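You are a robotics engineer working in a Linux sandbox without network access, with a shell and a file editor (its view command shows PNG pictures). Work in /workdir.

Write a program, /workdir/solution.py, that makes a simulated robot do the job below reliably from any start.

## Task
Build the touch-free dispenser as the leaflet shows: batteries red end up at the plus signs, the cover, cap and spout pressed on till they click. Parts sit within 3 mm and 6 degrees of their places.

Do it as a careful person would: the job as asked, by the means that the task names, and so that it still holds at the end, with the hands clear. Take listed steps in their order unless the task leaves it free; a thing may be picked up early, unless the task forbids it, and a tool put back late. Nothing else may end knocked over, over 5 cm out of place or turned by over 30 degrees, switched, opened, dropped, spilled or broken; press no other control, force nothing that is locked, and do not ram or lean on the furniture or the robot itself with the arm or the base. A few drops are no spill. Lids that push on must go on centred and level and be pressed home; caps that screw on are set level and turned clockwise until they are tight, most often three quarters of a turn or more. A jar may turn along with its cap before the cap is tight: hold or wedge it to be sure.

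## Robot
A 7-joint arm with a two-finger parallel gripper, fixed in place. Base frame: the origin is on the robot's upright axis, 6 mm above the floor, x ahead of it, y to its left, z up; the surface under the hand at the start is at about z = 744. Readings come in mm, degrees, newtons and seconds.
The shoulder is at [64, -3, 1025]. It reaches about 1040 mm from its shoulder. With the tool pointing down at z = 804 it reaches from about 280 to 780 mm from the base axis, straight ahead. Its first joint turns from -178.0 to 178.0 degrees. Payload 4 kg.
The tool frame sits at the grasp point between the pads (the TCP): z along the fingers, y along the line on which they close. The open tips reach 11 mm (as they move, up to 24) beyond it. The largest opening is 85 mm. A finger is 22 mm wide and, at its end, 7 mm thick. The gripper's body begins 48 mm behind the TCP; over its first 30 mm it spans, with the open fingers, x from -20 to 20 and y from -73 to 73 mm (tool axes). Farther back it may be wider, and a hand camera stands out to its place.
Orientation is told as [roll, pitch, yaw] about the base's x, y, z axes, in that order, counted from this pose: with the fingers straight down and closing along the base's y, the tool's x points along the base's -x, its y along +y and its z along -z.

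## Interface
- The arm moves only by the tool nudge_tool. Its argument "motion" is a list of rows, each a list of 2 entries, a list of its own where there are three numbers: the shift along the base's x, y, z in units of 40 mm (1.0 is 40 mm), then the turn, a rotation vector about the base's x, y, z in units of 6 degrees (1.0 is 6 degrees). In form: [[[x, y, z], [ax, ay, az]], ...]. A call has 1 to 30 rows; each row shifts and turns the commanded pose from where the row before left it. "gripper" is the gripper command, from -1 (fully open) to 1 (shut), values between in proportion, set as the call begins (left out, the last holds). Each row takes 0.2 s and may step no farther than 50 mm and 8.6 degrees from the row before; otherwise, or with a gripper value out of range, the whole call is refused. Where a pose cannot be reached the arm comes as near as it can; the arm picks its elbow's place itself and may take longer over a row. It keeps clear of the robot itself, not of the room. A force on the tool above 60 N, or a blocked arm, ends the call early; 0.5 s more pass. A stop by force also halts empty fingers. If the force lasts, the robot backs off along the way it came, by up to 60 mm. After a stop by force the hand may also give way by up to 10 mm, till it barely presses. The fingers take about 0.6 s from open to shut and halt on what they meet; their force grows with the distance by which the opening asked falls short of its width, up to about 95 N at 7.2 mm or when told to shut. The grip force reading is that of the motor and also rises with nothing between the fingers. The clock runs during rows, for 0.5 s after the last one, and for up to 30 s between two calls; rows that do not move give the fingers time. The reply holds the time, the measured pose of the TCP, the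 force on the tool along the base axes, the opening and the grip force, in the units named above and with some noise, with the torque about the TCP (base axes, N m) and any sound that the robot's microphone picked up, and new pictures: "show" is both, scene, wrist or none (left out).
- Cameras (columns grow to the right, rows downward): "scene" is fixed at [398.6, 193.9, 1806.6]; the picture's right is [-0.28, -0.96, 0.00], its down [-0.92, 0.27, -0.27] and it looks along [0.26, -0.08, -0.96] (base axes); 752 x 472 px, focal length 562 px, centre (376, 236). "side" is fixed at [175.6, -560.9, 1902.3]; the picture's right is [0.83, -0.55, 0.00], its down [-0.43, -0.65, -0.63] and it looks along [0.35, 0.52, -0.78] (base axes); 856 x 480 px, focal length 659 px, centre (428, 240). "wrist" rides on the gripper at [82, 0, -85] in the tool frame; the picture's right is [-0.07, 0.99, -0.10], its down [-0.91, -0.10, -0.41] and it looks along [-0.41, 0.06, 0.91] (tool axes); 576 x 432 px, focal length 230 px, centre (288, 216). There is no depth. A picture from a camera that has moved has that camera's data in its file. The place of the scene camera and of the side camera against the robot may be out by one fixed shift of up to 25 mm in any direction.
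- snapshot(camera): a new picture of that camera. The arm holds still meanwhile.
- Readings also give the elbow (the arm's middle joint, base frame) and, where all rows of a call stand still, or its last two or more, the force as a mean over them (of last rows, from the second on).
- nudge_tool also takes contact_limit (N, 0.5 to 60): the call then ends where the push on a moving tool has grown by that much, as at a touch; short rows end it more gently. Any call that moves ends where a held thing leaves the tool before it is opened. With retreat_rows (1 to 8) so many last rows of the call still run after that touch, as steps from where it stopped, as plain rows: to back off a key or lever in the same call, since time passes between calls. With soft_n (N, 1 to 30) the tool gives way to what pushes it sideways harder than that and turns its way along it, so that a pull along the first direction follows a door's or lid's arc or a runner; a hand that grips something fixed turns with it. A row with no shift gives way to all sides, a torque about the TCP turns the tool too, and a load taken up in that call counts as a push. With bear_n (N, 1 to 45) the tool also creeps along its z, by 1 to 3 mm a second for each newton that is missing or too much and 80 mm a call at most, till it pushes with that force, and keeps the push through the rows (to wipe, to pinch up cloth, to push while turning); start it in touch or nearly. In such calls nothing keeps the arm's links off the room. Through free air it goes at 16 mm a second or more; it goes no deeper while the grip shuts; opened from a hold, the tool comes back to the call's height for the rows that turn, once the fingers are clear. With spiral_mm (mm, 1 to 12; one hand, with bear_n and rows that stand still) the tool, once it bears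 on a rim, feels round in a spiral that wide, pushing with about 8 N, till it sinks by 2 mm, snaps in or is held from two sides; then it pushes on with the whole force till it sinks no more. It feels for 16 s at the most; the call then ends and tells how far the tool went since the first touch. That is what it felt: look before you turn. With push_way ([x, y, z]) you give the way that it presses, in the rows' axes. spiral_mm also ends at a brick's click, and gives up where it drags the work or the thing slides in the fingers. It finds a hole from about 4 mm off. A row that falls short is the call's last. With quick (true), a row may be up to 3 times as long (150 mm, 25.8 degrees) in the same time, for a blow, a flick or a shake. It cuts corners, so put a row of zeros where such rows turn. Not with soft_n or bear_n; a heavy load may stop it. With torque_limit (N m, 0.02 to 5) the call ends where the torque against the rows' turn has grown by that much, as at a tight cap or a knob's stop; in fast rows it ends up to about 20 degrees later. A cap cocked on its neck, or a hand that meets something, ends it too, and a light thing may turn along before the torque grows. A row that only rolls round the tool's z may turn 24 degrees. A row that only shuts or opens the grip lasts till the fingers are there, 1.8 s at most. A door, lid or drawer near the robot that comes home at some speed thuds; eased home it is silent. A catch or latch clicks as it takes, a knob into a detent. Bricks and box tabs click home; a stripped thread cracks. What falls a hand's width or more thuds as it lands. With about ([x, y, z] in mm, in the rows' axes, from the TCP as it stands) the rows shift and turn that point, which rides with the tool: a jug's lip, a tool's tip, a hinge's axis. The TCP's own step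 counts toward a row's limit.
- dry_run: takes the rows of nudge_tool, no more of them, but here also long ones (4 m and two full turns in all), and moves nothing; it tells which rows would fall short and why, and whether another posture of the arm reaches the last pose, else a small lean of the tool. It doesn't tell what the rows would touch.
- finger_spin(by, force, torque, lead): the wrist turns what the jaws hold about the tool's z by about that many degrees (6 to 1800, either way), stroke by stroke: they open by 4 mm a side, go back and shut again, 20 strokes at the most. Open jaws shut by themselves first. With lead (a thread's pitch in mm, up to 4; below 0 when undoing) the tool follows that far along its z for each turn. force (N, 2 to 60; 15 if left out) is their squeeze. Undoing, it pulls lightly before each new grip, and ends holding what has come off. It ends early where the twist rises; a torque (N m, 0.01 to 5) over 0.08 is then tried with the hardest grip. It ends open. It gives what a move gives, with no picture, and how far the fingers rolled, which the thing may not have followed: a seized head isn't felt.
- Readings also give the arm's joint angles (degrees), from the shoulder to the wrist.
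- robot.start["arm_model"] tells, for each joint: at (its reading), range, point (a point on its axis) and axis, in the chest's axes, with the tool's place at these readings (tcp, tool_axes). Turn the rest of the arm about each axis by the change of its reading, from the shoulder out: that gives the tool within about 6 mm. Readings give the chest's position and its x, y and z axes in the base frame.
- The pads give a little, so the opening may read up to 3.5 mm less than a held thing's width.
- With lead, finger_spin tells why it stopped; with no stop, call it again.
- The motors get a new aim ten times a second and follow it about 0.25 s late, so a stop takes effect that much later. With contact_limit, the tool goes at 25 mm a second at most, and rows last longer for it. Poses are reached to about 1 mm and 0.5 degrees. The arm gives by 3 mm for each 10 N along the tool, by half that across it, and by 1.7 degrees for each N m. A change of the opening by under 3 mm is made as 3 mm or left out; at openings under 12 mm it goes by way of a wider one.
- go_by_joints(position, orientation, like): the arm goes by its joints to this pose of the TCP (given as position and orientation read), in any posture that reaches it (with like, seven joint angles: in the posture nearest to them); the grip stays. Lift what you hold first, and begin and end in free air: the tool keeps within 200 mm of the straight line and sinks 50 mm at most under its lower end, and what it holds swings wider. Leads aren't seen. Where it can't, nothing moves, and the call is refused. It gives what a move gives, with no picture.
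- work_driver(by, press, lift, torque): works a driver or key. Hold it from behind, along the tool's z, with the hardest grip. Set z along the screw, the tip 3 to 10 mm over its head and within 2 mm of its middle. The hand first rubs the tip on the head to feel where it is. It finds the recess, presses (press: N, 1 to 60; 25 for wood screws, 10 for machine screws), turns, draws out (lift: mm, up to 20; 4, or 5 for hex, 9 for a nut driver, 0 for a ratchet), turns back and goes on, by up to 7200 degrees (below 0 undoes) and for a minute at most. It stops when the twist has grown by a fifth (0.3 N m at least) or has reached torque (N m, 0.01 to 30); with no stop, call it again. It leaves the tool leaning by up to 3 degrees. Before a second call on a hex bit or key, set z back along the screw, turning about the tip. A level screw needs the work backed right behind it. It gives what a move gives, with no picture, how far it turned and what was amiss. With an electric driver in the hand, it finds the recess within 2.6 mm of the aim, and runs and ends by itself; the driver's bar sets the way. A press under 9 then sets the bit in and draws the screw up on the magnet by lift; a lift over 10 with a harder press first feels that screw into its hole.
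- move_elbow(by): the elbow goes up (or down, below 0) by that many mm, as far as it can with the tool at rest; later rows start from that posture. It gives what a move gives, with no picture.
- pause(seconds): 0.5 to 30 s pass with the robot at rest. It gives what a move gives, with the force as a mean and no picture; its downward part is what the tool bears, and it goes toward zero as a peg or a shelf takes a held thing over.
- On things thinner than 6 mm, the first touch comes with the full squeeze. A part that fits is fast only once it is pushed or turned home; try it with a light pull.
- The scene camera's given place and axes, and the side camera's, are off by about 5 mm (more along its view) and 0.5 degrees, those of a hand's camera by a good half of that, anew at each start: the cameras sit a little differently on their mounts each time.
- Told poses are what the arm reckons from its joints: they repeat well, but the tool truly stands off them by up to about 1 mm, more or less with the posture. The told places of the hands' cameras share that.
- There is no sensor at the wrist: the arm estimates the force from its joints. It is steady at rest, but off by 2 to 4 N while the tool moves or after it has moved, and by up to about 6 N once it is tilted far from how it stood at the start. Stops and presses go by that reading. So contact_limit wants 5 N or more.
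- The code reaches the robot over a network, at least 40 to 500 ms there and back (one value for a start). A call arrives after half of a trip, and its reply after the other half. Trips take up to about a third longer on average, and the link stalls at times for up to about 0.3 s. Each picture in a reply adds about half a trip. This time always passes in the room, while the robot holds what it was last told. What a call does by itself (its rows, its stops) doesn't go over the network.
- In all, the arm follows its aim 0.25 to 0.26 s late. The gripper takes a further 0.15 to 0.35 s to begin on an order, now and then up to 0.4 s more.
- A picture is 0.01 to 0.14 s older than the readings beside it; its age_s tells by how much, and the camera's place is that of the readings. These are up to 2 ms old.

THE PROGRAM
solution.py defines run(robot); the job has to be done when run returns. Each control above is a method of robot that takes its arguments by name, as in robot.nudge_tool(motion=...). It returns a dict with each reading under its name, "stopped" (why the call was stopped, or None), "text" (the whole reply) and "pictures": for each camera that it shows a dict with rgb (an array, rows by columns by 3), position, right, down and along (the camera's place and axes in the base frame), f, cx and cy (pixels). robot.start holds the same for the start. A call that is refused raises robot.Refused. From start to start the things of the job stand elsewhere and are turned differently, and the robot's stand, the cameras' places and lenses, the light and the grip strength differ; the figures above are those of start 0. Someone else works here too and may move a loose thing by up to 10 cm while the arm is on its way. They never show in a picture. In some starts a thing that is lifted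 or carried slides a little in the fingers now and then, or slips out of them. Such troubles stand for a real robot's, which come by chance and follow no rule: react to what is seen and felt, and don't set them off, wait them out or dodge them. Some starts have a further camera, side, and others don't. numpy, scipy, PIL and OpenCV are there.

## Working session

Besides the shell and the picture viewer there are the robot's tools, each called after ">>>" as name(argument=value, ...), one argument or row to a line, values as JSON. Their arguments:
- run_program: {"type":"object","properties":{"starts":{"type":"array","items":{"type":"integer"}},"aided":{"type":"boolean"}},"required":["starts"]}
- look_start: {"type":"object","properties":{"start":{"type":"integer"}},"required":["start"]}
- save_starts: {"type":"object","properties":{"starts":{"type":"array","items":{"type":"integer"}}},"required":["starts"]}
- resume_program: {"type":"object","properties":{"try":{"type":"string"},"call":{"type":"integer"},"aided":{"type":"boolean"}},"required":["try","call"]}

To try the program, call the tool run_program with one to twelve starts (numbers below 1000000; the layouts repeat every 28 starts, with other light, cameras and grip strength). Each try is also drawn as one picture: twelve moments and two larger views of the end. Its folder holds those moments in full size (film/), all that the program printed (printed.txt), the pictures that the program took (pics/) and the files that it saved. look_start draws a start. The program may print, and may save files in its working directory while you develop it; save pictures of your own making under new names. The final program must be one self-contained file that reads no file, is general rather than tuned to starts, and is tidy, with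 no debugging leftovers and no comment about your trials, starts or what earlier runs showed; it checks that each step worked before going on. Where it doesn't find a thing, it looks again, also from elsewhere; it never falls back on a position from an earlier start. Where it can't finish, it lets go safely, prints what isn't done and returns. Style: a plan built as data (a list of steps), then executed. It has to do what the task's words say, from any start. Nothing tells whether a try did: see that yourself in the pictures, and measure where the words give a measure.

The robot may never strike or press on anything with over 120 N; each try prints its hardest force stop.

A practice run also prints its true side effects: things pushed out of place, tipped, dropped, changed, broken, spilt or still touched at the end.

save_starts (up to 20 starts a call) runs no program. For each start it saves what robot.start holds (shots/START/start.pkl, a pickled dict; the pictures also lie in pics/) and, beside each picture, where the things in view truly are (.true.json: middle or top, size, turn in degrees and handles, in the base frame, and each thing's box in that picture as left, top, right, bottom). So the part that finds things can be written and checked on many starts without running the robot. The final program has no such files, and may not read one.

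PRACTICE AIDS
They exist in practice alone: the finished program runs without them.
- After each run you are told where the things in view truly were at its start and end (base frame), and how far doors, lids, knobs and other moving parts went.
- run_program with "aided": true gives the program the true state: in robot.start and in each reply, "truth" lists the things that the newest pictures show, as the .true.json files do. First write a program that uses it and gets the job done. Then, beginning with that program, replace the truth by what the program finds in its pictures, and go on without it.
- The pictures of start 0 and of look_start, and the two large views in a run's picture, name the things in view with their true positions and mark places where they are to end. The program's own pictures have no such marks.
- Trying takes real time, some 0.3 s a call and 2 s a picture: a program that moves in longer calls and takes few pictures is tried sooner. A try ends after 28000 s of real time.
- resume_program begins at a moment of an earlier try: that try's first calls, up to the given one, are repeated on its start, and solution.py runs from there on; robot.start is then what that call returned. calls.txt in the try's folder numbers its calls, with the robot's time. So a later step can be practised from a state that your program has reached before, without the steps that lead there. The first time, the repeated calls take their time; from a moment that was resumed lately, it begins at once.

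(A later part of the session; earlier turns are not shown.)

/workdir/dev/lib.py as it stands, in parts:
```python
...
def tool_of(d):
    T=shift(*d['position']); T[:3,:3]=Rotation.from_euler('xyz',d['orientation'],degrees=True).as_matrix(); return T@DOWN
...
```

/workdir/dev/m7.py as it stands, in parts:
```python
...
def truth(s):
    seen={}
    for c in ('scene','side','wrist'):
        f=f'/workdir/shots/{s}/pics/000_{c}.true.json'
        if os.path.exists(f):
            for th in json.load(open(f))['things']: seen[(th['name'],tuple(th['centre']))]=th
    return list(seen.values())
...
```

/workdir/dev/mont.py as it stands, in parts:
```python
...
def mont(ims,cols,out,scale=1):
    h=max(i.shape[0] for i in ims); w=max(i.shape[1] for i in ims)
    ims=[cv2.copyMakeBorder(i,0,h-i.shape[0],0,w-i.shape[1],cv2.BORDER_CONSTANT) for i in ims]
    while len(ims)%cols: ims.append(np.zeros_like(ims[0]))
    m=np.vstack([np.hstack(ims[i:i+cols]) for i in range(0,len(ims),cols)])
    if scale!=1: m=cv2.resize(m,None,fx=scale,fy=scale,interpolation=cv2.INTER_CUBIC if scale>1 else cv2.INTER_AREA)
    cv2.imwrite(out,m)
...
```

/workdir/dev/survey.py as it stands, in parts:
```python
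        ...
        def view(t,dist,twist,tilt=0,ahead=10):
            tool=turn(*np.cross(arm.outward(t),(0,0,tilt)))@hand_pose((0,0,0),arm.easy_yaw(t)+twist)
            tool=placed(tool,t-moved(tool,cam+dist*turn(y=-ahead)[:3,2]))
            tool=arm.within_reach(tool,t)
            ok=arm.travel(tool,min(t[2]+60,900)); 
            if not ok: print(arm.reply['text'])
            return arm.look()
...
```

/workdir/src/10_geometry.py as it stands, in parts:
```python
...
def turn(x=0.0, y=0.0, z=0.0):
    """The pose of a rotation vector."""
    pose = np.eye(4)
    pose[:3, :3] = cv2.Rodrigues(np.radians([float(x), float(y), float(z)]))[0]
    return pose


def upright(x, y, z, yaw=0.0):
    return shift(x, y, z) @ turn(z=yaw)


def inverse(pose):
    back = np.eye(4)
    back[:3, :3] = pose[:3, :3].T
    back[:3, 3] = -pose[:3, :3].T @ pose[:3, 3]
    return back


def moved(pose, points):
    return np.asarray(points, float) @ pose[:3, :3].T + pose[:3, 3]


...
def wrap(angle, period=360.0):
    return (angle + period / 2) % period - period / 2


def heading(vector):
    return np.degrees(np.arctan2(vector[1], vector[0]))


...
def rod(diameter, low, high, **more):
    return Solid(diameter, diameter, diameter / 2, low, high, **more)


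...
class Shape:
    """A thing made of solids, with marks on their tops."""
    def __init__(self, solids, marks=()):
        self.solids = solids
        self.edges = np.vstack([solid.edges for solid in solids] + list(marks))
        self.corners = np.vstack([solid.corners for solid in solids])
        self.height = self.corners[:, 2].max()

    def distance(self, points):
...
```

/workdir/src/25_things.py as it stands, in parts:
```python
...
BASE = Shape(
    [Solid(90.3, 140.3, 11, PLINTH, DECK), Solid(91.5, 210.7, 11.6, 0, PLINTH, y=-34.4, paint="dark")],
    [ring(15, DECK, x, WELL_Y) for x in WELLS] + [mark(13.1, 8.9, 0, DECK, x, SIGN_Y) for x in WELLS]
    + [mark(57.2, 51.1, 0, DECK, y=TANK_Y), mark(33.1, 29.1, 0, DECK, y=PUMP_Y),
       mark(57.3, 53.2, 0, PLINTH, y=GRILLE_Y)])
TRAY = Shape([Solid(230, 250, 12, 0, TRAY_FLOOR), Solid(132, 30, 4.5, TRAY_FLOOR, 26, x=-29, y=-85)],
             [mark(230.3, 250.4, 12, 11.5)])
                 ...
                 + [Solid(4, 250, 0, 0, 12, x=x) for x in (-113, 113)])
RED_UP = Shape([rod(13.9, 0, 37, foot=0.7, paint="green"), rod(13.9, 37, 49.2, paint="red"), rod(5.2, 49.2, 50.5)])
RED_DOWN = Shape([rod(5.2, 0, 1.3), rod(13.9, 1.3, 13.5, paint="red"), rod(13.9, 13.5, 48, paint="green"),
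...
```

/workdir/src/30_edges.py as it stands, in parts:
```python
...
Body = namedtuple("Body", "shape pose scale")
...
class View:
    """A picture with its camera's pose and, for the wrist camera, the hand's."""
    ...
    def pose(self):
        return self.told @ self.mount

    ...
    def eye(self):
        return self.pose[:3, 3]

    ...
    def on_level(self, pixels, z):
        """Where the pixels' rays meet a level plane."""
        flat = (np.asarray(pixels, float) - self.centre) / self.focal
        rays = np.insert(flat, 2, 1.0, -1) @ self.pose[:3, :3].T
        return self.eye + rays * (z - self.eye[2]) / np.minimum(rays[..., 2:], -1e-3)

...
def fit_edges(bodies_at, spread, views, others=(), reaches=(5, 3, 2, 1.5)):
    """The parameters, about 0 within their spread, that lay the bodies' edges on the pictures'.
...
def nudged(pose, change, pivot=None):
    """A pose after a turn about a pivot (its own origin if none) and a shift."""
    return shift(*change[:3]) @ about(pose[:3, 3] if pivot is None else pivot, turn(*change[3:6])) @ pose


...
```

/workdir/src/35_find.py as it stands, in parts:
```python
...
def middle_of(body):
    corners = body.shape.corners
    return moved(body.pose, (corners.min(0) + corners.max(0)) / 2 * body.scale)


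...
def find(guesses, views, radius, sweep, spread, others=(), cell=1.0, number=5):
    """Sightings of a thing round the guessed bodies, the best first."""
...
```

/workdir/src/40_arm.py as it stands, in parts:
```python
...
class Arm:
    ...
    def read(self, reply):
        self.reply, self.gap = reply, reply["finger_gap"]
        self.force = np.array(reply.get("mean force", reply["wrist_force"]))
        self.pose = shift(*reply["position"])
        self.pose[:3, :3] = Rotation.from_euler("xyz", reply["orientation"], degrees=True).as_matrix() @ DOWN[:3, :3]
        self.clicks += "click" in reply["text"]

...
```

```bash
cd /workdir && cat src/30_edges.py src/35_find.py src/40_arm.py
```

```text
# ------------------------------------------------------- fitting shapes to edges

Body = namedtuple("Body", "shape pose scale")
Trace = namedtuple("Trace", "points weights pixels normals")


class View:
    """A picture with its camera's pose and, for the wrist camera, the hand's."""

    def __init__(self, picture, mount=np.eye(4), tool=None, gap=None):
        self.rgb = np.asarray(picture["rgb"])
        self.smooth = cv2.GaussianBlur(self.rgb.astype(np.float32), (0, 0), 0.6)
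        self.focal = picture["f"]
        self.centre = np.array([picture["cx"], picture["cy"]]) - 0.5
        self.told = shift(*picture["position"])
        self.told[:3, :3] = np.c_[picture["right"], picture["down"], picture["along"]]
        self.mount, self.tool, self.gap = mount, tool, gap

    @property
    def pose(self):
        return self.told @ self.mount

    @property
    def eye(self):
        return self.pose[:3, 3]

    def image_of(self, local):
        return self.centre + self.focal * local[..., :2] / np.maximum(local[..., 2:], 1.0)

    def pixels(self, points):
        return self.image_of(moved(inverse(self.pose), points))

    def on_level(self, pixels, z):
        """Where the pixels' rays meet a level plane."""
        flat = (np.asarray(pixels, float) - self.centre) / self.focal
        rays = np.insert(flat, 2, 1.0, -1) @ self.pose[:3, :3].T
        return self.eye + rays * (z - self.eye[2]) / np.minimum(rays[..., 2:], -1e-3)

    def frames(self, pixels, border=4):
        size = np.array(self.rgb.shape[1::-1])
        return ((pixels > border) & (pixels < size - 1 - border)).all(-1)

    def shows(self, points, others=()):
        """Which points are in the picture and hidden neither by the hand nor by other bodies."""
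        shown = self.frames(self.pixels(points))
        hand = [] if self.tool is None else [Body(hand_shape(self.gap), self.tool, 1.0)]
        for bodies, margin in ((hand, 0.5), (others, -0.3)):
            for shape, pose, scale in bodies:
                local = moved(inverse(pose), np.vstack([points[shown], self.eye])) / scale
                shown[shown] = ~shape.hides(local[:-1], local[-1], margin)
        return shown

    def colours(self, pixels):
        if pixels.size == 0:
            return np.zeros(pixels.shape[:-1] + (3,), np.float32)
        grid = pixels.astype(np.float32).reshape(len(pixels), -1, 2)
        colours = cv2.remap(self.smooth, grid, None, cv2.INTER_CUBIC, borderMode=cv2.BORDER_REPLICATE)
        return colours.reshape(pixels.shape[:-1] + (3,))

    def trace(self, body, others=()):
        """The edge samples of a body that should show in this picture."""
        edges = body.shape.edges_seen_from(moved(inverse(body.pose), self.eye) / body.scale)
        edges = edges[self.shows(moved(body.pose, edges[:, :3] * body.scale), others)]
        pixels, onward = (self.pixels(moved(body.pose, (edges[:, :3] + step * edges[:, 3:6]) * body.scale))
                          for step in (0.0, 0.1))
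        weights = np.minimum(edges[:, 12] * norm(onward - pixels) / 0.4, 1.0)
        return Trace(edges[:, :3], weights, pixels, unit(onward - pixels)[:, ::-1] * (1, -1))

    def edge_offsets(self, trace, reach):
        """For each sample, how many pixels along its normal an edge lies, and how clear it is."""
        steps = np.arange(-reach - 1.0, reach + 1.01, 0.25)
        line = trace.pixels[:, None] + steps[:, None] * trace.normals[:, None]
        beside = trace.normals[:, None, ::-1] * (1, -1)
        profile = sum(self.colours(line + side * beside) for side in (-1.2, 0.0, 1.2)) / 3
        rise = norm(profile[:, 6:] - profile[:, :-6])
        before, here, after, steps = rise[:, :-2], rise[:, 1:-1], rise[:, 2:], steps[4:-4]
        merit = np.where((here >= before) & (here > after), here / (here + 25) * np.exp(-(steps / reach) ** 2 / 2), 0)
        best = np.arange(len(merit)), merit.argmax(1)
        fine = (before - after)[best] / np.minimum((before + after - 2 * here)[best], -1e-6) / 8
        clear = np.clip((here[best] - 2.5) / 7, 0, 1) * (merit[best] > 0)
        return steps[best[1]] + np.clip(fine, -0.2, 0.2), clear


def support(body, views, others=(), within=0.9):
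    """The share of a body's edges that the pictures show where they should be."""
    found, expected = 0.0, 3.0
    for view in views:
        trace = view.trace(body, others)
        offsets, clear = view.edge_offsets(trace, within + 0.6)
        found += (trace.weights * clear)[np.abs(offsets) < within].sum()
        expected += trace.weights.sum()
    return found / expected


def fit_edges(bodies_at, spread, views, others=(), reaches=(5, 3, 2, 1.5)):
    """The parameters, about 0 within their spread, that lay the bodies' edges on the pictures'.

    bodies_at(parameters) gives one body for each view.
    """
    spread = np.asarray(spread, float)
    values = np.zeros(len(spread))
    cameras = [inverse(view.pose) for view in views]
    for reach in reaches:
        traces = [view.trace(body, others) for view, body in zip(views, bodies_at(values * spread))]
        found = [view.edge_offsets(trace, reach) for view, trace in zip(views, traces)]
        offsets = np.concatenate([offset for offset, _ in found])
        trust = np.concatenate([trace.weights * clear for trace, (_, clear) in zip(traces, found)])

        def misses(trial):
            return np.concatenate([
                ((view.image_of(moved(camera @ body.pose, trace.points * body.scale)) - trace.pixels)
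                 * trace.normals).sum(1)
                for view, camera, trace, body in zip(views, cameras, traces, bodies_at(trial * spread))]) - offsets

        miss = misses(values)
        slopes = np.stack([(misses(values + 0.01 * step) - miss) / 0.01 for step in np.eye(len(values))], 1)
        change = np.zeros(len(values))
        for width in np.geomspace(reach, max(reach / 5, 0.4), 6):
            weights = trust / (1 + ((miss + slopes @ change) / width) ** 2)
            change = -np.linalg.solve((slopes.T * weights) @ slopes + np.eye(len(values)),
                                      slopes.T @ (weights * miss) + values)
        values += change
    return values * spread


def nudged(pose, change, pivot=None):
    """A pose after a turn about a pivot (its own origin if none) and a shift."""
    return shift(*change[:3]) @ about(pose[:3, 3] if pivot is None else pivot, turn(*change[3:6])) @ pose


def fit_pose(body, views, spread, others=(), reaches=(5, 3, 2, 1.5)):
    """A body with its pose refined; the spread is that of its shift and turn."""
    change = fit_edges(lambda trial: [body._replace(pose=nudged(body.pose, trial))] * len(views),
                       spread, views, others, reaches)
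    return body._replace(pose=nudged(body.pose, change))


# ------------------------------------------------------------ finding things

Sighting = namedtuple("Sighting", "merit body")


def ramp(value, low, high):
    return np.clip((value - low) / (high - low), 0, 1)


def likeness(rgb, paint):
    """How well each colour, from 0 to 1, passes for a paint."""
    hue, saturation, value = cv2.cvtColor(np.clip(rgb, 1, 255).reshape(-1, 1, 3), cv2.COLOR_RGB2HSV)[:, 0].T
    if paint == "dark":
        match = ramp(value, 150, 90) * ramp(saturation * value, 60, 35)
    elif paint == "white":
        match = ramp(value, 50, 110) * ramp(saturation, 0.45, 0.25)
    else:
        middle, span = {"red": (0, 13), "orange": (27, 17), "green": (155, 30), "blue": (218, 25)}[paint]
        match = ramp(np.abs(wrap(hue - middle)), span + 8, span) * ramp(saturation, 0.18, 0.35)
    return match.reshape(rgb.shape[:-1])


def paint_match(body, views, others=()):
    """How well the pictures show a body's colours where they should be."""
    steps = np.array(list(itertools.product(np.linspace(-0.75, 0.75, 5), repeat=3)))
    matches = [1.0]
    for solid in body.shape.solids:
        if solid.paint is None:
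            continue
        inner = solid.centre + solid.half * steps
        inner = inner[solid.distance(solid.centre + solid.half * steps * 1.2) < 0]
        seen = []
        for view in views:
            eye = moved(inverse(body.pose), view.eye) / body.scale
            points = moved(body.pose, inner * body.scale)
            shown = view.shows(points, others)
            for other in body.shape.solids:
                if other is not solid:
                    shown &= ~other.hides(inner, eye, 0.0)
            seen += list(view.colours(view.pixels(points[shown])))
        if len(seen) >= 8:
            matches.append(likeness(np.array(seen), solid.paint).mean())
    return min(matches)


def merit(body, views, others=()):
    return support(body, views, others) * ramp(paint_match(body, views, others), -0.2, 0.7)


def plan_view(views, centre, z, cell, count, paint):
    """The pictures laid on a level plane: maps of their edges' direction and of a paint."""
    line = (np.arange(count) - count // 2) * cell
    points = np.dstack(list(np.meshgrid(centre[0] + line, centre[1] + line)) + [np.full((count, count), z)])
    total, seen = np.zeros((count, count, 3), np.float32), np.zeros((count, count, 1), np.float32)
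    for view in views:
        sparse = points[::6, ::6]
        shown = view.shows(sparse.reshape(-1, 3)).reshape(sparse.shape[:2])
        shown = cv2.resize(shown.astype(np.float32), (count, count))[..., None]
        image = cv2.GaussianBlur(view.colours(view.pixels(points)), (0, 0), 0.7)
        gx, gy = (cv2.Sobel(image, cv2.CV_32F, dx, 1 - dx, scale=0.125) for dx in (1, 0))
        energy = (gx * gx + gy * gy).sum(-1) + 16.0
        colour = likeness(image, paint) if paint else 0 * energy
        total += shown * np.dstack([(gx * gx - gy * gy).sum(-1) / energy, 2 * (gx * gy).sum(-1) / energy, colour])
        seen += shown
    return total / (seen + 0.3)


def top_edges(body):
    """The edge samples that a body shows from above at its most telling height."""
    edges = body.shape.edges_seen_from(moved(inverse(body.pose), middle_of(body) + (0, 0, 400)) / body.scale)
    points, directions = moved(body.pose, edges[:, :3] * body.scale), edges[:, 3:6] @ body.pose[:3, :3].T
    level = np.abs(points[:, None, 2] - points[:, 2]) < 2.5
    keep = level[(level @ edges[:, 12]).argmax()]
    return points[keep], directions[keep], edges[keep, 12]


def middle_of(body):
    corners = body.shape.corners
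    return moved(body.pose, (corners.min(0) + corners.max(0)) / 2 * body.scale)


def likely_places(body, views, radius, sweep, cell, number):
    """The best matches of a body's top when slid by up to radius and turned through sweep degrees."""
    points, directions, lengths = top_edges(body)
    pivot = (points.min(0) + points.max(0)) / 2
    extent = int(norm(points - pivot).max() / cell) + 2
    paint = next((solid.paint for solid in body.shape.solids if len(body.shape.solids) == 1
                  or solid.paint in ("blue", "orange")), None)
    room = int(radius / cell)
    maps = plan_view(views, pivot, pivot[2], cell, 2 * (room + extent) + 1, paint)
    turns = int(np.radians(sweep) * extent / 2.5) + 1
    peaks = []
    for yaw in ((np.arange(turns) + 0.5) / turns - 0.5) * sweep:
        cells = np.rint(moved(turn(z=yaw), points - pivot)[:, :2] / cell).astype(np.int32) + extent
        angles = 2 * np.radians(heading(directions.T) + yaw + 90)
        stencil = np.zeros((2 * extent + 1, 2 * extent + 1, 3), np.float32)
        cv2.fillConvexPoly(stencil, cv2.convexHull(cells), (0, 0, 1))
        stencil *= 0.5 / stencil.sum()
        np.add.at(stencil, (cells[:, 1], cells[:, 0]),
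                  np.c_[np.cos(angles), np.sin(angles), 0 * angles] * lengths[:, None] / lengths.sum())
        scores = cv2.matchTemplate(maps, stencil, cv2.TM_CCORR)
        for _ in range(number):
            _, score, _, spot = cv2.minMaxLoc(scores)
            peaks.append((score, (np.array(spot) - room) * cell, yaw))
            cv2.circle(scores, spot, 5, -1, -1)
    best = []
    for score, slide, yaw in sorted(peaks, key=lambda peak: -peak[0]):
        if len(best) < number and all(norm(slide - other) > 6 * cell or abs(wrap(yaw - angle)) > 30
                                      for other, angle in best):
            best.append((slide, yaw))
    return [body._replace(pose=shift(*slide) @ about(pivot, turn(z=yaw)) @ body.pose) for slide, yaw in best]


def find(guesses, views, radius, sweep, spread, others=(), cell=1.0, number=5):
    """Sightings of a thing round the guessed bodies, the best first."""
    sightings = []
    for guess in guesses:
        for body in likely_places(guess, views, radius, sweep, cell, number):
            body = fit_pose(body, views, spread, others, (4, 2.5, 1.5))
            sightings.append(Sighting(merit(body, views, others), body))
    return sorted(sightings, key=lambda sighting: -sighting.merit)


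# ------------------------------------------------------------------- the arm

def hand_pose(point, yaw):
    """The hand at a point with its fingers straight down."""
    return upright(*point, yaw) @ DOWN


def lean_of(tool):
    """The rotation vector that tips an upright hand into this pose's direction."""
    axis = np.cross((0, 0, -1), tool[:3, 2])
    return unit(axis) * angle_between((0, 0, -1), tool[:3, 2])


class Arm:
    """Moves the hand, keeping track of the commanded pose and the latest readings."""

    STILL = [[0, 0, 0], [0, 0, 0]]

    def __init__(self, robot):
        self.robot, self.mount, self.clicks = robot, np.eye(4), 0
        model = robot.start["arm_model"]
        joints = np.array(model["point"])
        self.shoulder = np.array(robot.start["chest position"]) + np.r_[joints[0, :2], joints[1, 2]]
        self.hand_length = norm(joints[5] - model["tcp"])
        self.upper_arm, self.forearm = norm(joints[3] - joints[1]), norm(joints[5] - joints[3])
        self.read(robot.start)
        self.aim, self.opening = self.pose, FULLY_OPEN

    def read(self, reply):
        self.reply, self.gap = reply, reply["finger_gap"]
        self.force = np.array(reply.get("mean force", reply["wrist_force"]))
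        self.pose = shift(*reply["position"])
        self.pose[:3, :3] = Rotation.from_euler("xyz", reply["orientation"], degrees=True).as_matrix() @ DOWN[:3, :3]
        self.clicks += "click" in reply["text"]

    def outward(self, point):
        return unit((point - self.shoulder) * (1, 1, 0))

    def easy_yaw(self, point):
        """The hand's yaw with the wrist in the middle of its range."""
        return heading(self.outward(point)) + 180

    def twist(self, tool):
        """How far the wrist is turned from the middle of its range."""
        return wrap(heading((turn(*-lean_of(tool)) @ tool @ DOWN)[:, 0]) - self.easy_yaw(tool[:3, 3]))

    def wrist(self, tool):
        return tool[:3, 3] - self.hand_length * tool[:3, 2] - self.shoulder

    def spare_reach(self, tool):
        return self.upper_arm + self.forearm - norm(self.wrist(tool))

    def wrist_bend(self, tool):
        """How far the hand is bent down from the forearm's line, with the elbow up."""
        wrist = self.wrist(tool)
        span, out = norm(wrist), unit(wrist * (1, 1, 0))
        corner = np.arccos(np.clip((self.forearm ** 2 + span ** 2 - self.upper_arm ** 2)
                                   / (2 * self.forearm * span), -1, 1))
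        return np.degrees(np.arcsin(wrist[2] / span) - corner) + 90 - heading((-tool[2, 2], tool[:3, 2] @ out))

    def within_reach(self, tool, pivot=None, spare=15.0):
        """The pose, leant about the pivot just enough for the arm to reach it."""
        pivot = tool[:3, 3] if pivot is None else pivot
        lean = about(pivot, turn(*np.cross(self.outward(pivot), (0, 0, 0.25))))
        for _ in range(240):
            if self.spare_reach(tool) >= spare and self.wrist_bend(tool) < 110:
                break
            tool = lean @ tool
        return tool

    def follow(self, poses, still=0, **options):
        """Goes through the poses, one a row; tells whether it got to the last."""
        rows = [[((end - start)[:3, 3] / 40).tolist(), (rotation_between(start, end) / 6).tolist()]
                for start, end in zip([self.aim] + poses, poses)] + [self.STILL] * still
        show = options.pop("show", "none")
        for first in range(0, len(rows), 30):
            self.read(self.robot.nudge_tool(motion=rows[first:first + 30], **options,
                                            show=show if first + 30 >= len(rows) else "none"))
            if self.reply["stopped"] or "out of reach" in self.reply["text"] or "bear_n" in options:
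                self.aim = self.pose
                return False
        self.aim = poses[-1] if poses else self.aim
        return True

    def line(self, goal, pace=10.0, **options):
        """Goes straight to a pose, at pace mm a row."""
        travel, rotation = (goal - self.aim)[:3, 3], rotation_between(self.aim, goal)
        count = int(max(norm(travel) / pace, norm(rotation) / 4)) + 1
        return self.follow([nudged(self.aim, np.r_[travel, rotation] * row / count)
                            for row in range(1, count + 1)], **options)

    def travel(self, goal, height, **options):
        """Rises to a height, swings over without winding the wrist past its ends, and sinks to the goal."""
        def coordinates(tool, z, twist):
            offset = tool[:3, 3] - self.shoulder
            return np.r_[norm(offset[:2]), heading(offset), z, twist, lean_of(tool)[:2]]

        def pose_at(radius, bearing, z, twist, lean_x, lean_y):
            point = np.r_[self.shoulder[:2] + radius * turn(z=bearing)[:2, 0], z]
            spare = min(15.0, *(self.spare_reach(end) + norm(point - end[:3, 3]) / 10 for end in (self.aim, goal)))
            return self.within_reach(nudged(hand_pose(point, bearing + 180 + twist), (0, 0, 0, lean_x, lean_y, 0)),
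                                     spare=spare - 0.01)

        joint = self.reply["joint angles"][6]
        twists = joint + wrap(self.twist(self.aim) - joint), self.twist(goal)
        corners = np.array([coordinates(self.aim, self.aim[2, 3], twists[0]),
                            coordinates(self.aim, max(height, self.aim[2, 3]), twists[0]),
                            coordinates(goal, max(height, goal[2, 3]), twists[1]),
                            coordinates(goal, goal[2, 3], twists[1])])
        poses = []
        for start, end in zip(corners, corners[1:]):
            rows = norm((end - start) / (22, 1.8, 22, 5, 3, 3))
            count = int(rows + 2 * np.sqrt(rows) + 0.9)
            poses += [pose_at(*start + (end - start) * (1 - np.cos(np.pi * row / count)) / 2)
                      for row in range(1, count + 1)]
        return self.follow(self.eased(poses[:-1] + [goal]), **options)

    def eased(self, poses):
        """The same way, with rows put in wherever one would be too long."""
        way = [self.aim]
        for pose in poses:
            start, step = way[-1], np.r_[(pose - way[-1])[:3, 3], rotation_between(way[-1], pose)]
            count = int(max(norm(step[:3]) / 45, norm(step[3:]) / 8.4)) + 1
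            way += [nudged(start, step * row / count) for row in range(1, count + 1)]
        return way[1:]

    def set_gap(self, gap):
        self.opening = float(np.clip(gap, 0, FULLY_OPEN))
        self.follow([], still=1, gripper=1 - 2 * self.opening / FULLY_OPEN)

    def look(self):
        """A wrist picture, taken once the hand has come to rest."""
        self.follow([], still=1, show="wrist")
        return View(self.reply["pictures"]["wrist"], self.mount, self.pose, self.gap)
```

```bash
cd /workdir && cat dev/lib.py dev/survey.py dev/mont.py dev/util.py dev/m7.py; ls runs; ls shots | wc -l
```

```text
import glob,sys,os,pickle,json,time
sys.path.insert(0,'/workdir/dev')
for _f in sorted(glob.glob('/workdir/src/*.py')): exec(compile(open(_f).read(),_f,'exec'))
from mont import mont
np.set_printoptions(precision=2,suppress=True,linewidth=170)
def tool_of(d):
    T=shift(*d['position']); T[:3,:3]=Rotation.from_euler('xyz',d['orientation'],degrees=True).as_matrix(); return T@DOWN
def rundir(n): return glob.glob(f'/workdir/runs/{int(n):03d}_*')[0]
def loadlog(n): return pickle.load(open(rundir(n)+'/log.pkl','rb'))
def wviews(n,mount=np.eye(4)):
    out=[]
    for d in loadlog(n):
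        if 'position' in d: last=d
        if 'wrist' in (d.get('pictures') or {}): out.append(View(d['pictures']['wrist'],mount,tool_of(last),last['finger_gap']))
    return out
def draw(view,bodies,others=(),size=400,crop=True,gamma=1):
    tr=[view.trace(b,others) for b in bodies]; px=np.vstack([t.pixels for t in tr]+[np.zeros((0,2))])
    H,W=view.rgb.shape[:2]
    if crop and len(px): c=(px.max(0)+px.min(0))/2; h=(px.max(0)-px.min(0)).max()/2+(8 if crop is True else crop); k=size/2/h; o=c-h; sz=(size,size)
    else: k=size/H; o=np.zeros(2); sz=(int(W*k),size)
    im=cv2.warpAffine((255*(view.rgb[...,::-1]/255.)**gamma).astype(np.uint8),np.array([[k,0,-k*o[0]],[0,k,-k*o[1]]]),sz,flags=cv2.INTER_CUBIC)
    for t in tr:
        off,cl=view.edge_offsets(t,1.5)
        for p,a,b in zip(t.pixels,off,cl): cv2.circle(im,tuple(int(x*16) for x in (p-o)*k),14,(0,255,0) if abs(a)<.9 and b>.5 else (255,0,255),-1,cv2.LINE_AA,4)
    return im
def fit_shape(f,g,b,vs,sp,O=(),reaches=(3,2,2,1.5,1.5),gs=None):
    from scipy.spatial import cKDTree
    g=np.array(g,float)+.013; g0=g.copy(); gs=np.array([1 if abs(v)>3.5 else .15 for v in g]) if gs is None else np.array(gs)
    for reach in reaches:
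        b=b._replace(shape=f(*g)); E=b.shape.edges[:,:3]; tree=cKDTree(E); D=[]
        for e in np.eye(len(g)):
            for h in (1e-3,-1e-3):
                E2=f(*(g+e*h)).edges[:,:3]
                if len(E2)==len(E): D.append((E2-E)/h); break
            else: D.append(0*E)
        A=[];r=[];w=[]
        for v in vs:
            t=v.trace(b,O); off,cl=v.edge_offsets(t,reach); ix=tree.query(t.points)[1]
            m=lambda pose,P:((v.pixels(moved(pose,P*b.scale))-t.pixels)*t.normals).sum(1)/.01
            A.append(np.stack([m(nudged(b.pose,e*sp*.01),t.points) for e in np.eye(6)]+[m(b.pose,t.points+d[ix]*q*.01) for d,q in zip(D,gs)],1)); r.append(off); w.append(t.weights*cl)
        A=np.vstack(A);r=np.concatenate(r);w=np.concatenate(w); x=np.zeros(A.shape[1])
        for wd in np.geomspace(reach,.4,6):
            ww=w/(1+((A@x-r)/wd)**2); x=np.linalg.solve((A.T*ww)@A+np.eye(len(x)),A.T@(ww*r))
        b=b._replace(pose=nudged(b.pose,x[:6]*sp)); g=np.where(abs(g0)<=3.6,np.maximum(g+x[6:]*gs,.05),g+x[6:]*gs)
    b=b._replace(shape=f(*g))
    print(f.__name__,b.pose[:3,3],b.pose[:3,2],round(heading(b.pose[:,0]),1),dict(zip(f.__code__.co_varnames,g.round(2).tolist())),round(support(b,vs,O),2))
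    return b


def run(robot):
    import pickle
    log=[robot.start]
    rd=Arm.read
    def read(self,reply): log.append(reply); rd(self,reply)
    Arm.read=read
    arm=Arm(robot)
    try:
        T={t['name']:t for t in robot.start['truth']}
        sc=View(robot.start['pictures']['scene']); c=sc.on_level(sc.centre,750)
        p=arm.shoulder+arm.outward(c)*500; p[2]=1090; yaw=wrap(arm.easy_yaw(p))
        arm.read(robot.go_by_joints(position=p.tolist(),orientation=[0,0,float(yaw)],like=[float(wrap(yaw+180)),25,0,70,0,85,0])); arm.aim=arm.pose
        v=arm.look(); cam=(inverse(v.tool)@v.pose)[:3,3]
        def view(t,dist,twist,tilt=0,ahead=10):
            tool=turn(*np.cross(arm.outward(t),(0,0,tilt)))@hand_pose((0,0,0),arm.easy_yaw(t)+twist)
            tool=placed(tool,t-moved(tool,cam+dist*turn(y=-ahead)[:3,2]))
            tool=arm.within_reach(tool,t)
            ok=arm.travel(tool,min(t[2]+60,900)); 
            if not ok: print(arm.reply['text'])
            return arm.look()
        b=T['dispenser base']; B=np.array(b['centre'])+turn(z=b['yaw'])[:3,1]*25; B[2]=b['foot_top_z'][1]
        for d,tw,ti in [(280,0,0),(200,-90,0),(190,0,20),(200,90,0),(190,0,-12)]: view(B,d,tw,ti)
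        C=(np.array(T['soap tank']['centre'])+T['tank strainer']['centre'])/2; C[2]=b['foot_top_z'][0]+30
        for d,tw,ti in [(330,0,0),(250,-70,0),(250,70,0)]: view(C,d,tw,ti,18)
    finally:
        pickle.dump(log[1:],open('log.pkl','wb'))
import sys,cv2,numpy as np
def mont(ims,cols,out,scale=1):
    h=max(i.shape[0] for i in ims); w=max(i.shape[1] for i in ims)
    ims=[cv2.copyMakeBorder(i,0,h-i.shape[0],0,w-i.shape[1],cv2.BORDER_CONSTANT) for i in ims]
    while len(ims)%cols: ims.append(np.zeros_like(ims[0]))
    m=np.vstack([np.hstack(ims[i:i+cols]) for i in range(0,len(ims),cols)])
    if scale!=1: m=cv2.resize(m,None,fx=scale,fy=scale,interpolation=cv2.INTER_CUBIC if scale>1 else cv2.INTER_AREA)
    cv2.imwrite(out,m)
if __name__=='__main__':
    mont([cv2.imread(f) for f in sys.argv[4:]],int(sys.argv[2]),sys.argv[1],float(sys.argv[3]))
import pickle,json,numpy as np,cv2,sys
sys.path.insert(0,'/workdir/dev')
from mont import mont
from base import rz,rx,ry,wrap,DOWN,Rot
def proj(p,X):
    d=np.asarray(X,float)-p['position']; z=d@p['along']
    return np.stack([p['cx']+p['f']*(d@p['right'])/z,p['cy']+p['f']*(d@p['down'])/z],-1)
def ortho(p,c,yaw,w,h,k=6,grid=10,ax=None):
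    xs=(np.arange(int(w*k))+.5)/k-w/2; ys=h/2-(np.arange(int(h*k))+.5)/k
    X,Y=np.meshgrid(xs,ys); R=rz(yaw) if ax is None else ax
    P=np.array(c,float)+X[...,None]*R[:,0]+Y[...,None]*R[:,1]
    uv=(proj(p,P)-.5).astype(np.float32)
    im=cv2.remap(np.ascontiguousarray(p['rgb'][...,::-1]),uv[...,0],uv[...,1],cv2.INTER_CUBIC)
    if grid:
        o=im.copy()
        for x in np.arange(-(w/2//grid)*grid,w/2,grid):
            u=int((x+w/2)*k); cv2.line(o,(u,0),(u,im.shape[0]),(0,255,255) if x else (0,0,255),1); cv2.putText(o,str(int(x)),(u,10),0,.35,(0,255,0)); cv2.putText(im,str(int(x)),(u,10),0,.35,(0,255,0))
        for y in np.arange(-(h/2//grid)*grid,h/2,grid):
            v=int((h/2-y)*k); cv2.line(o,(0,v),(im.shape[1],v),(0,255,255) if y else (0,0,255),1); cv2.putText(o,str(int(y)),(0,v),0,.35,(0,255,0)); cv2.putText(im,str(int(y)),(0,v),0,.35,(0,255,0))
        im=cv2.addWeighted(im,.65,o,.35,0)
    return im
def wpics(run):
    L=pickle.load(open(f'/workdir/runs/{run}/log.pkl','rb'))
    return [d['pictures']['wrist'] for d in L if 'wrist' in (d.get('pictures') or {})]
from util import *
import os
def truth(s):
    seen={}
    for c in ('scene','side','wrist'):
        f=f'/workdir/shots/{s}/pics/000_{c}.true.json'
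        if os.path.exists(f):
            for th in json.load(open(f))['things']: seen[(th['name'],tuple(th['centre']))]=th
    return list(seen.values())
if __name__=='__main__':
  for s in sorted(map(int,os.listdir('shots')),key=lambda s:(s%28,s)):
    T={t['name']:t for t in truth(s)}
    if s>28 and s%28>2: print(s,os.path.exists(f'shots/{s}/pics/000_side.png'),end=';'); continue
    o=f"{s} side={int(os.path.exists(f'shots/{s}/pics/000_side.png'))} L={T['dispenser base']['size'][1]:.0f} "
    for n in ('dispenser base','soap tank','drip grille','dispenser spout','pump cartridge','battery cover'):
        c=T[n]['centre']; o+=f"{n.split()[1][:3]} r{np.hypot(c[0]-60,c[1]):.0f} y{wrap(T[n]['yaw']-np.degrees(np.arctan2(c[1],c[0]-60))):.0f}|"
    print(o)
003_start0
004_start0
005_start0
006_start0
007_start0
009_start0
010_start0
011_start1
011_start12
011_start14
011_start2
011_start3
011_start4
011_start5
011_start8
48
```

```bash
cd /workdir && cat > dev/lib2.py <<'E'
from lib import *
def rundir(n,s=None): return glob.glob(f'/workdir/runs/{int(n):03d}_start{"*" if s is None else s}')[0]
def loadlog(n,s=None): return pickle.load(open(rundir(n,s)+'/log.pkl','rb'))
def wviews(n,s=None,mount=np.eye(4)):
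    out=[]
    for d in loadlog(n,s):
        if 'position' in d: last=d
        if 'wrist' in (d.get('pictures') or {}): out.append(View(d['pictures']['wrist'],mount,tool_of(last),last['finger_gap']))
    return out
E
cat > dev/a1.py <<'E'
from lib2 import *
L=loadlog(11,2)
for t in L[0]['truth']: print(t)
vs=wviews(11,2)
mont([v.rgb[...,::-1] for v in vs[1:]],3,'v/a1.png',0.9)
E
python dev/a1.py; ls start0/pics runs/011_start2
```

```text
{'name': 'dispenser base', 'centre': [656.0, 0.0, 776.0], 'size': [90.0, 207.0, 57.0], 'yaw': 45.0, 'tilt': 0, 'foot_top_z': [747.0, 804.0]}
{'name': 'battery', 'centre': [566.0, 338.0, 776.0], 'size': [14.0, 13.0, 50.0], 'yaw': 170.0, 'tilt': 180, 'foot_top_z': [751.0, 801.0]}
{'name': 'battery', 'centre': [553.0, 300.0, 776.0], 'size': [14.0, 13.0, 50.0], 'yaw': 145.0, 'tilt': 180, 'foot_top_z': [751.0, 801.0]}
{'name': 'battery', 'centre': [584.0, 274.0, 776.0], 'size': [14.0, 13.0, 50.0], 'yaw': -7.0, 'tilt': 0, 'foot_top_z': [751.0, 801.0]}
{'name': 'battery', 'centre': [567.0, 241.0, 776.0], 'size': [14.0, 13.0, 50.0], 'yaw': -117.0, 'tilt': 0, 'foot_top_z': [751.0, 801.0]}
{'name': 'drip grille', 'centre': [743.0, 290.0, 760.0], 'size': [55.0, 51.0, 17.0], 'yaw': -161.0, 'tilt': 0, 'foot_top_z': [751.0, 768.0]}
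{'name': 'pump cartridge', 'centre': [645.0, 247.0, 787.0], 'size': [31.0, 31.0, 72.0], 'yaw': 177.0, 'tilt': 0, 'foot_top_z': [751.0, 823.0]}
{'name': 'soap tank', 'centre': [707.0, 360.0, 800.0], 'size': [55.0, 49.0, 97.0], 'yaw': -48.0, 'tilt': 0, 'foot_top_z': [751.0, 849.0]}
{'name': 'tank strainer', 'centre': [588.0, 192.0, 771.0], 'size': [35.0, 33.0, 39.0], 'yaw': 132.0, 'tilt': 0, 'foot_top_z': [751.0, 790.0]}
{'name': 'battery cover', 'centre': [637.0, 301.0, 758.0], 'size': [79.0, 23.0, 14.0], 'yaw': -11.0, 'tilt': 0, 'foot_top_z': [751.0, 766.0]}
{'name': 'tank cap', 'centre': [665.0, 198.0, 764.0], 'size': [42.0, 42.0, 26.0], 'yaw': -163.0, 'tilt': 0, 'foot_top_z': [751.0, 778.0]}
{'name': 'dispenser spout', 'centre': [749.0, 226.0, 785.0], 'size': [22.0, 77.0, 69.0], 'yaw': -75.0, 'tilt': 3, 'foot_top_z': [748.0, 821.0]}
{'name': 'dispenser parts tray', 'centre': [667.0, 285.0, 760.0], 'size': [226.0, 246.0, 26.0], 'yaw': -75.0, 'tilt': 0, 'foot_top_z': [747.0, 773.0]}
runs/011_start2:
calls.txt
film
film.png
log.pkl
pics
printed.txt
solution.py

start0/pics:
000_scene.json
000_scene.png
000_side.json
000_side.png
000_wrist.json
000_wrist.png
```

View /workdir/v/a1.png

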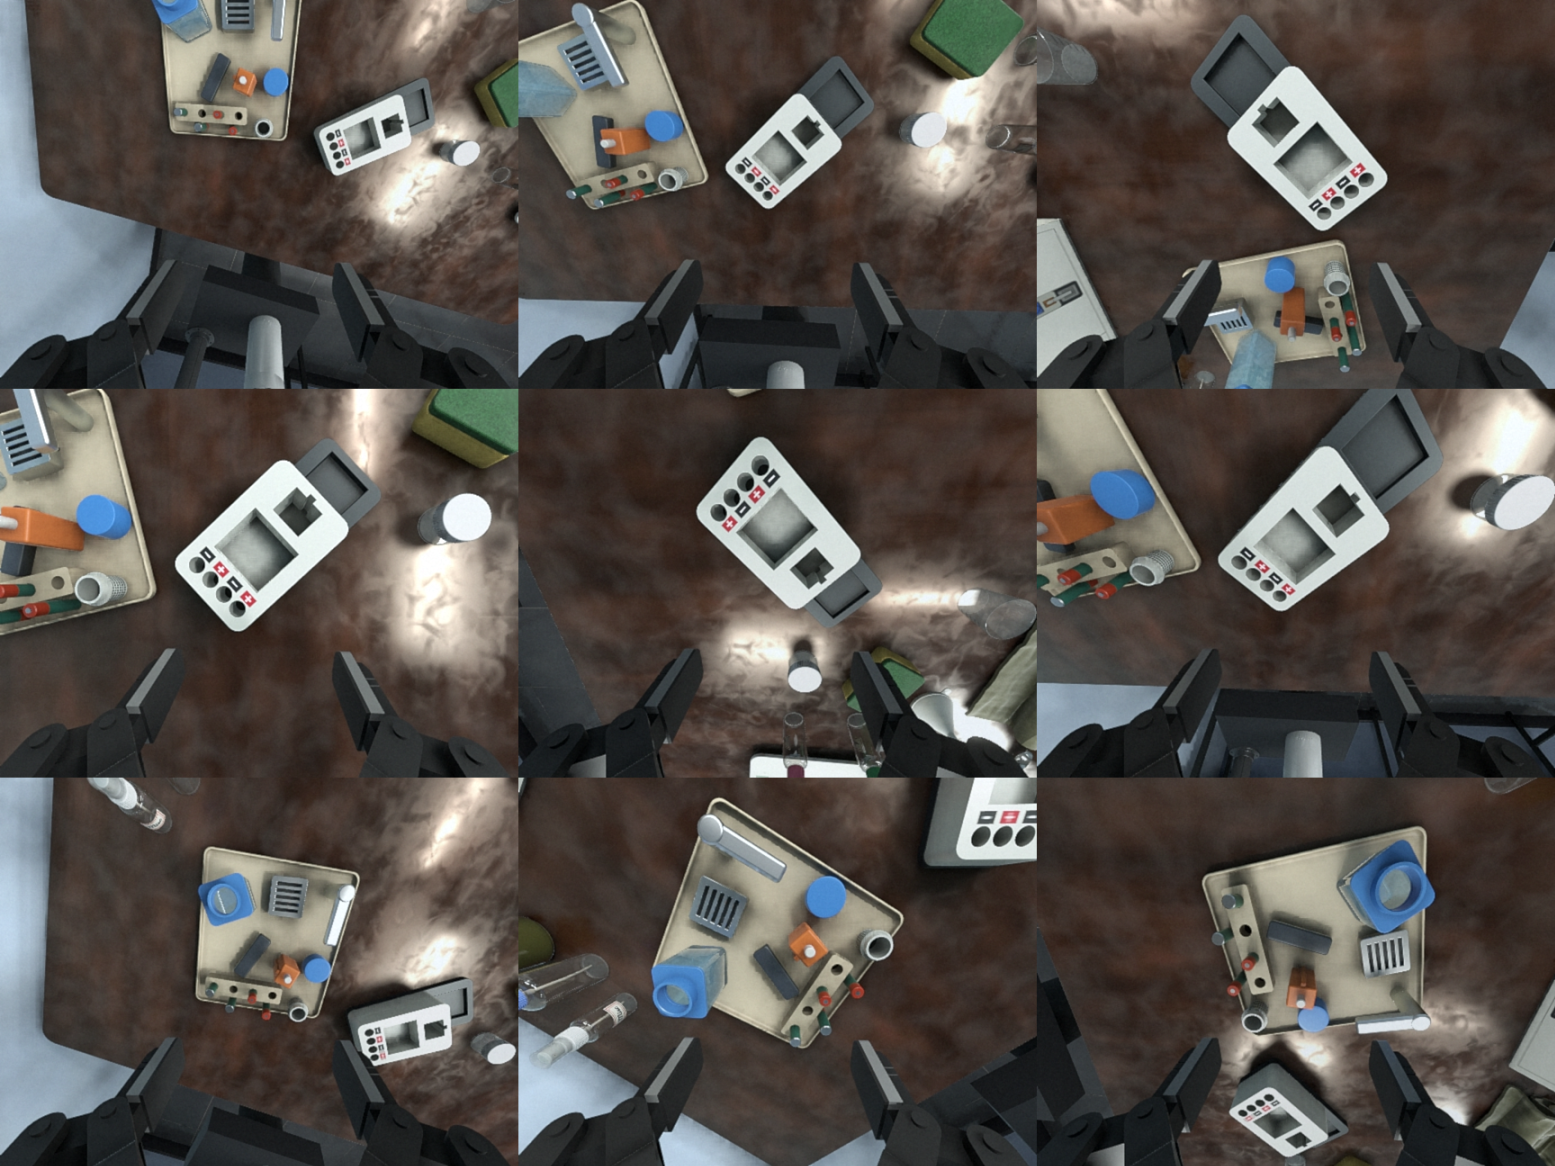

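```bash
cd /workdir && cat > dev/a2.py <<'E'
from lib2 import *
from m7 import truth
def tbase(T):
    b=[t for t in T if t['name']=='dispenser base'][0]; s=b['size'][1]/211
    p=np.array(b['centre'])+turn(z=b['yaw'])[:3,1]*34.5*s; p[2]=b['foot_top_z'][0]
    return Body(BASE,upright(*p,b['yaw']),s)
if __name__=='__main__':
  for s in sorted(map(int,os.listdir('shots'))):
    st=pickle.load(open(f'shots/{s}/start.pkl','rb')); v=View(st['pictures']['scene']); tb=tbase(truth(s))
    c=v.on_level(v.centre,750); t=time.process_time()
    r=find([Body(BASE,upright(*c),k) for k in (0.96,1.04)],[v],450,360,(10,10,30,.1,.1,5),cell=3.0,number=3)
    b=r[0].body
    print(s,round(tb.scale,2),(tb.pose[:3,3]-c)[:2].round(),[round(x.merit,2) for x in r[:4]],(b.pose-tb.pose)[:3,3].round(),round(wrap(heading(b.pose[:,0])-heading(tb.pose[:,0]))),round(time.process_time()-t,1))
E
python dev/a2.py | sed 's/np.float64//g'
```

```text
0 1.04 [ -36. -221.] [(0.93), (0.72), (0.68), (0.61)] [ 3.  8. 10.] 0 3.0
1 1.04 [ -21. -155.] [(0.9), (0.81), (0.55), (0.53)] [  8. -16.  11.] 0 3.0
2 0.98 [ -39. -195.] [(0.94), (0.93), (0.53), (0.48)] [  7. -16. -39.] -1 2.9
3 0.95 [-171.  -34.] [(0.65), (0.65), (0.44), (0.42)] [ -9. -22. -68.] 0 2.9
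4 0.97 [ -62. -166.] [(0.89), (0.89), (0.6), (0.55)] [-2.  7. 22.] 0 2.9
5 0.97 [ 80. -50.] [(0.88), (0.87), (0.59), (0.45)] [-10.  -4.  29.] 0 2.9
6 1.04 [ -14. -163.] [(0.91), (0.7), (0.43), (0.41)] [-4.  4. 26.] 0 2.9
7 1.03 [  67. -169.] [(0.91), (0.9), (0.57), (0.5)] [-2. 10. 94.] 0 2.8
8 1.05 [-235.  103.] [(0.92), (0.58), (0.54), (0.52)] [-0. -3. 32.] 0 2.8
9 1.02 [  34. -166.] [(0.93), (0.7), (0.63), (0.62)] [10. -8. -2.] -1 2.9
10 1.05 [ -95. -162.] [(0.91), (0.61), (0.48), (0.46)] [-4. 13. 25.] 0 2.9
11 0.93 [ -53. -156.] [(0.88), (0.88), (0.54), (0.45)] [  8.  -2. -13.] 0 2.9
12 1.06 [ -13. -233.] [(0.97), (0.53), (0.49), (0.45)] [-8.  1. 48.] 0 2.9
13 0.97 [ -26. -212.] [(0.87), (0.86), (0.56), (0.5)] [ 11. -15. -60.] 0 2.9
14 1.04 [  43. -278.] [(0.92), (0.61), (0.56), (0.55)] [15.  3. 18.] 0 2.9
15 1.05 [  20. -267.] [(0.87), (0.57), (0.55), (0.45)] [  8. -11.  14.] 0 2.8
16 1.0 [ -49. -262.] [(0.95), (0.95), (0.58), (0.45)] [-10.   4.  53.] 0 2.9
17 1.0 [ -53. -174.] [(0.94), (0.92), (0.66), (0.56)] [ 19. -13. -24.] -1 2.9
18 0.98 [ -82. -148.] [(0.93), (0.93), (0.63), (0.6)] [-7.  4. 33.] -1 2.9
19 0.93 [-187. -138.] [(0.93), (0.93), (0.49), (0.43)] [ -1.  -9. -27.] 0 2.9
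20 0.99 [ -65. -229.] [(0.89), (0.89), (0.58), (0.54)] [ 4.  5. 36.] 0 2.9
21 1.06 [  31. -134.] [(0.89), (0.52), (0.46), (0.43)] [-19.   7.  32.] 0 2.9
22 0.94 [ -41. -165.] [(0.93), (0.93), (0.59), (0.5)] [ 13. -13.  -8.] 1 2.8
23 1.02 [ -51. -236.] [(0.93), (0.93), (0.51), (0.49)] [-13.  -5.  84.] 0 2.9
24 0.95 [   4. -196.] [(0.91), (0.69), (0.56), (0.56)] [ 9.  4. -0.] 1 2.8
25 0.96 [-156.   39.] [(0.95), (0.95), (0.62), (0.62)] [ 4. 12. 23.] 0 2.9
26 0.97 [ -86. -238.] [(0.91), (0.91), (0.54), (0.53)] [-14.   7.  30.] -1 2.9
27 1.02 [-161. -239.] [(0.88), (0.88), (0.54), (0.53)] [-8. -4.  7.] 0 2.8
28 1.04 [ -31. -305.] [(0.97), (0.63), (0.59), (0.58)] [ -6. -11.  32.] 0 2.9
29 1.04 [  -4. -164.] [(0.89), (0.58), (0.54), (0.46)] [-6. -4. 25.] 1 2.8
30 0.98 [ -71. -175.] [(0.85), (0.83), (0.52), (0.5)] [-7. -5. 53.] -1 2.9
31 0.95 [-112.  -23.] [(0.9), (0.9), (0.62), (0.55)] [-24. -38. -70.] -1 2.8
32 0.97 [ -65. -227.] [(0.98), (0.98), (0.59), (0.49)] [-8. -2. 28.] 1 2.8
33 0.97 [   9. -275.] [(0.94), (0.94), (0.65), (0.58)] [-6. -6. 34.] 0 2.7
34 1.04 [   0. -207.] [(0.91), (0.91), (0.61), (0.49)] [-12.  25.  79.] 0 2.7
35 1.03 [  34. -216.] [(0.89), (0.89), (0.59), (0.51)] [-18.  20.  87.] 0 2.7
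36 1.05 [-210.  104.] [(0.96), (0.68), (0.53), (0.49)] [ 7.  6. 33.] 0 2.8
37 1.02 [  41. -140.] [(0.84), (0.61), (0.57), (0.4)] [13. -9. -7.] 0 2.8
38 1.05 [ -98. -169.] [(0.87), (0.55), (0.51), (0.41)] [ 9.  1. 21.] 0 2.9
39 0.93 [ -38. -150.] [(0.84), (0.59), (0.55), (0.45)] [ -3.  -9. -14.] -1 2.9
40 1.06 [  78. -239.] [(0.98), (0.54), (0.44), (0.34)] [-10.  -4.  47.] 0 2.8
41 0.97 [ -60. -306.] [(0.85), (0.85), (0.55), (0.54)] [-7. -2. 30.] 1 2.9
56 1.04 [ -17. -227.] [(0.96), (0.6), (0.53), (0.49)] [-10.  -2.  30.] 0 2.9
57 1.04 [   2. -228.] [(0.97), (0.63), (0.5), (0.45)] [-8. -9. 21.] 0 2.9
84 1.04 [  -9. -298.] [(0.91), (0.74), (0.61), (0.52)] [ 6.  5. 25.] 0 2.8
85 1.04 [  -3. -237.] [(0.98), (0.59), (0.49), (0.48)] [ 8.  0. 20.] 1 2.8
1000 0.99 [-111. -195.] [(0.94), (0.94), (0.6), (0.48)] [ 7.  4. 51.] 0 2.8
20001 1.02 [  50. -179.] [(0.92), (0.6), (0.56), (0.46)] [ 8. 10. 11.] 0 2.9
```

```bash
cd /workdir && python - <<'E'
import re
p='src/30_edges.py'; s=open(p).read()
a=s.index('def fit_pose')
s=s[:a]+'''def adjusted(body, change):
    """A body shifted, turned about its middle and, given a seventh number, grown by that share."""
    return Body(body.shape, nudged(body.pose, change, middle_of(body)), body.scale * (1 + sum(change[6:7])))


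def fit_pose(body, views, spread, others=(), reaches=(5, 3, 2, 1.5)):
    """A body laid on the pictures' edges; the spread is that of its shift, turn and growth."""
    return adjusted(body, fit_edges(lambda trial: [adjusted(body, trial)] * len(views), spread, views, others, reaches))


def fit_mount(body, views):
    """A body and the wrist camera's seat on the hand, fitted together to views from several sides."""
    def bodies_at(trial):
        fitted, back = adjusted(body, trial[6:]), inverse(nudged(np.eye(4), trial))
        return [fitted._replace(pose=view.pose @ back @ inverse(view.pose) @ fitted.pose) for view in views]

    change = fit_edges(bodies_at, (3, 3, 3, 0.4, 0.4, 0.4, 5, 5, 8, 0.05, 0.05, 2, 0.03), views,
                       reaches=(8, 5, 3, 2, 1.5, 1.5))
    return adjusted(body, change[6:]), views[0].mount @ nudged(np.eye(4), change)
'''
s=s.replace('''class View:
''','''def middle_of(body):
    return moved(body.pose, body.shape.middle * body.scale)


class View:
''')
open(p,'w').write(s)
p='src/35_find.py'; s=open(p).read()
a=s.index('def middle_of'); b=s.index('def likely_places')
s=s[:a]+s[b:]
open(p,'w').write(s)
p='src/10_geometry.py'; s=open(p).read()
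s=s.replace('''        self.height = self.corners[:, 2].max()
''','''        self.middle, self.height = (self.corners.min(0) + self.corners.max(0)) / 2, self.corners[:, 2].max()
''')
open(p,'w').write(s)
p='src/25_things.py'; s=open(p).read()
a=s.index('RED_UP ='); b=s.index('COVER =')
s=s[:a]+'''BATTERY = Shape([rod(13.9, 0, 2.2, foot=0.7), rod(13.9, 2.2, 37, paint="green"), rod(13.9, 37, 49.1, paint="red"),
                 rod(5.2, 49.1, 50.4)])
'''+s[b:]
open(p,'w').write(s)
E
cat > dev/a3.py <<'E'
from lib2 import *
from m7 import truth
from a2 import tbase
for s in sorted(map(int,os.listdir('shots'))):
    st=pickle.load(open(f'shots/{s}/start.pkl','rb')); v=View(st['pictures']['scene']); T=truth(s); tb=tbase(T)
    c=v.on_level(v.centre,750); t=time.process_time()
    r=find([Body(BASE,upright(*c),k) for k in (0.95,1.0,1.05)],[v],450,360,(10,10,.1,.1,.1,5,.04),cell=3.0,number=2)
    b=r[0].body
    print(s,[round(x.merit,2) for x in r[:1]],(b.pose-tb.pose)[:3,3].round(),round(b.scale/tb.scale,2),round(wrap(heading(b.pose[:,0])-heading(tb.pose[:,0]))),end=' | ')
    tt=[t for t in T if 'parts tray' in t['name']][0]
    r=find([Body(TRAY,upright(*c),b.scale)],[v],450,360,(10,10,.1,.1,.1,5,.02),cell=3.0,number=4)
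    b=r[0].body
    print([round(x.merit,2) for x in r[:4]],(b.pose[:3,3]-tt['centre'])[:2].round(),round(wrap(heading(b.pose[:,0])-tt['yaw'])),round(time.process_time()-t,1))
E
python dev/a3.py | sed 's/np.float64//g;s/[()]//g'
```

```text
0 [0.93] [4. 7. 6.] 1.0 0 | Traceback (most recent call last):
  File "/workdir/dev/a3.py", line 10, in <module>
    tt=[t for t in T if 'parts tray' in t['name']][0]
       ~~~~~~~~~~~~~~~~~~~~~~~~~~~~~~~~~~~~~~~~~~~^^^
IndexError: list index out of range
```

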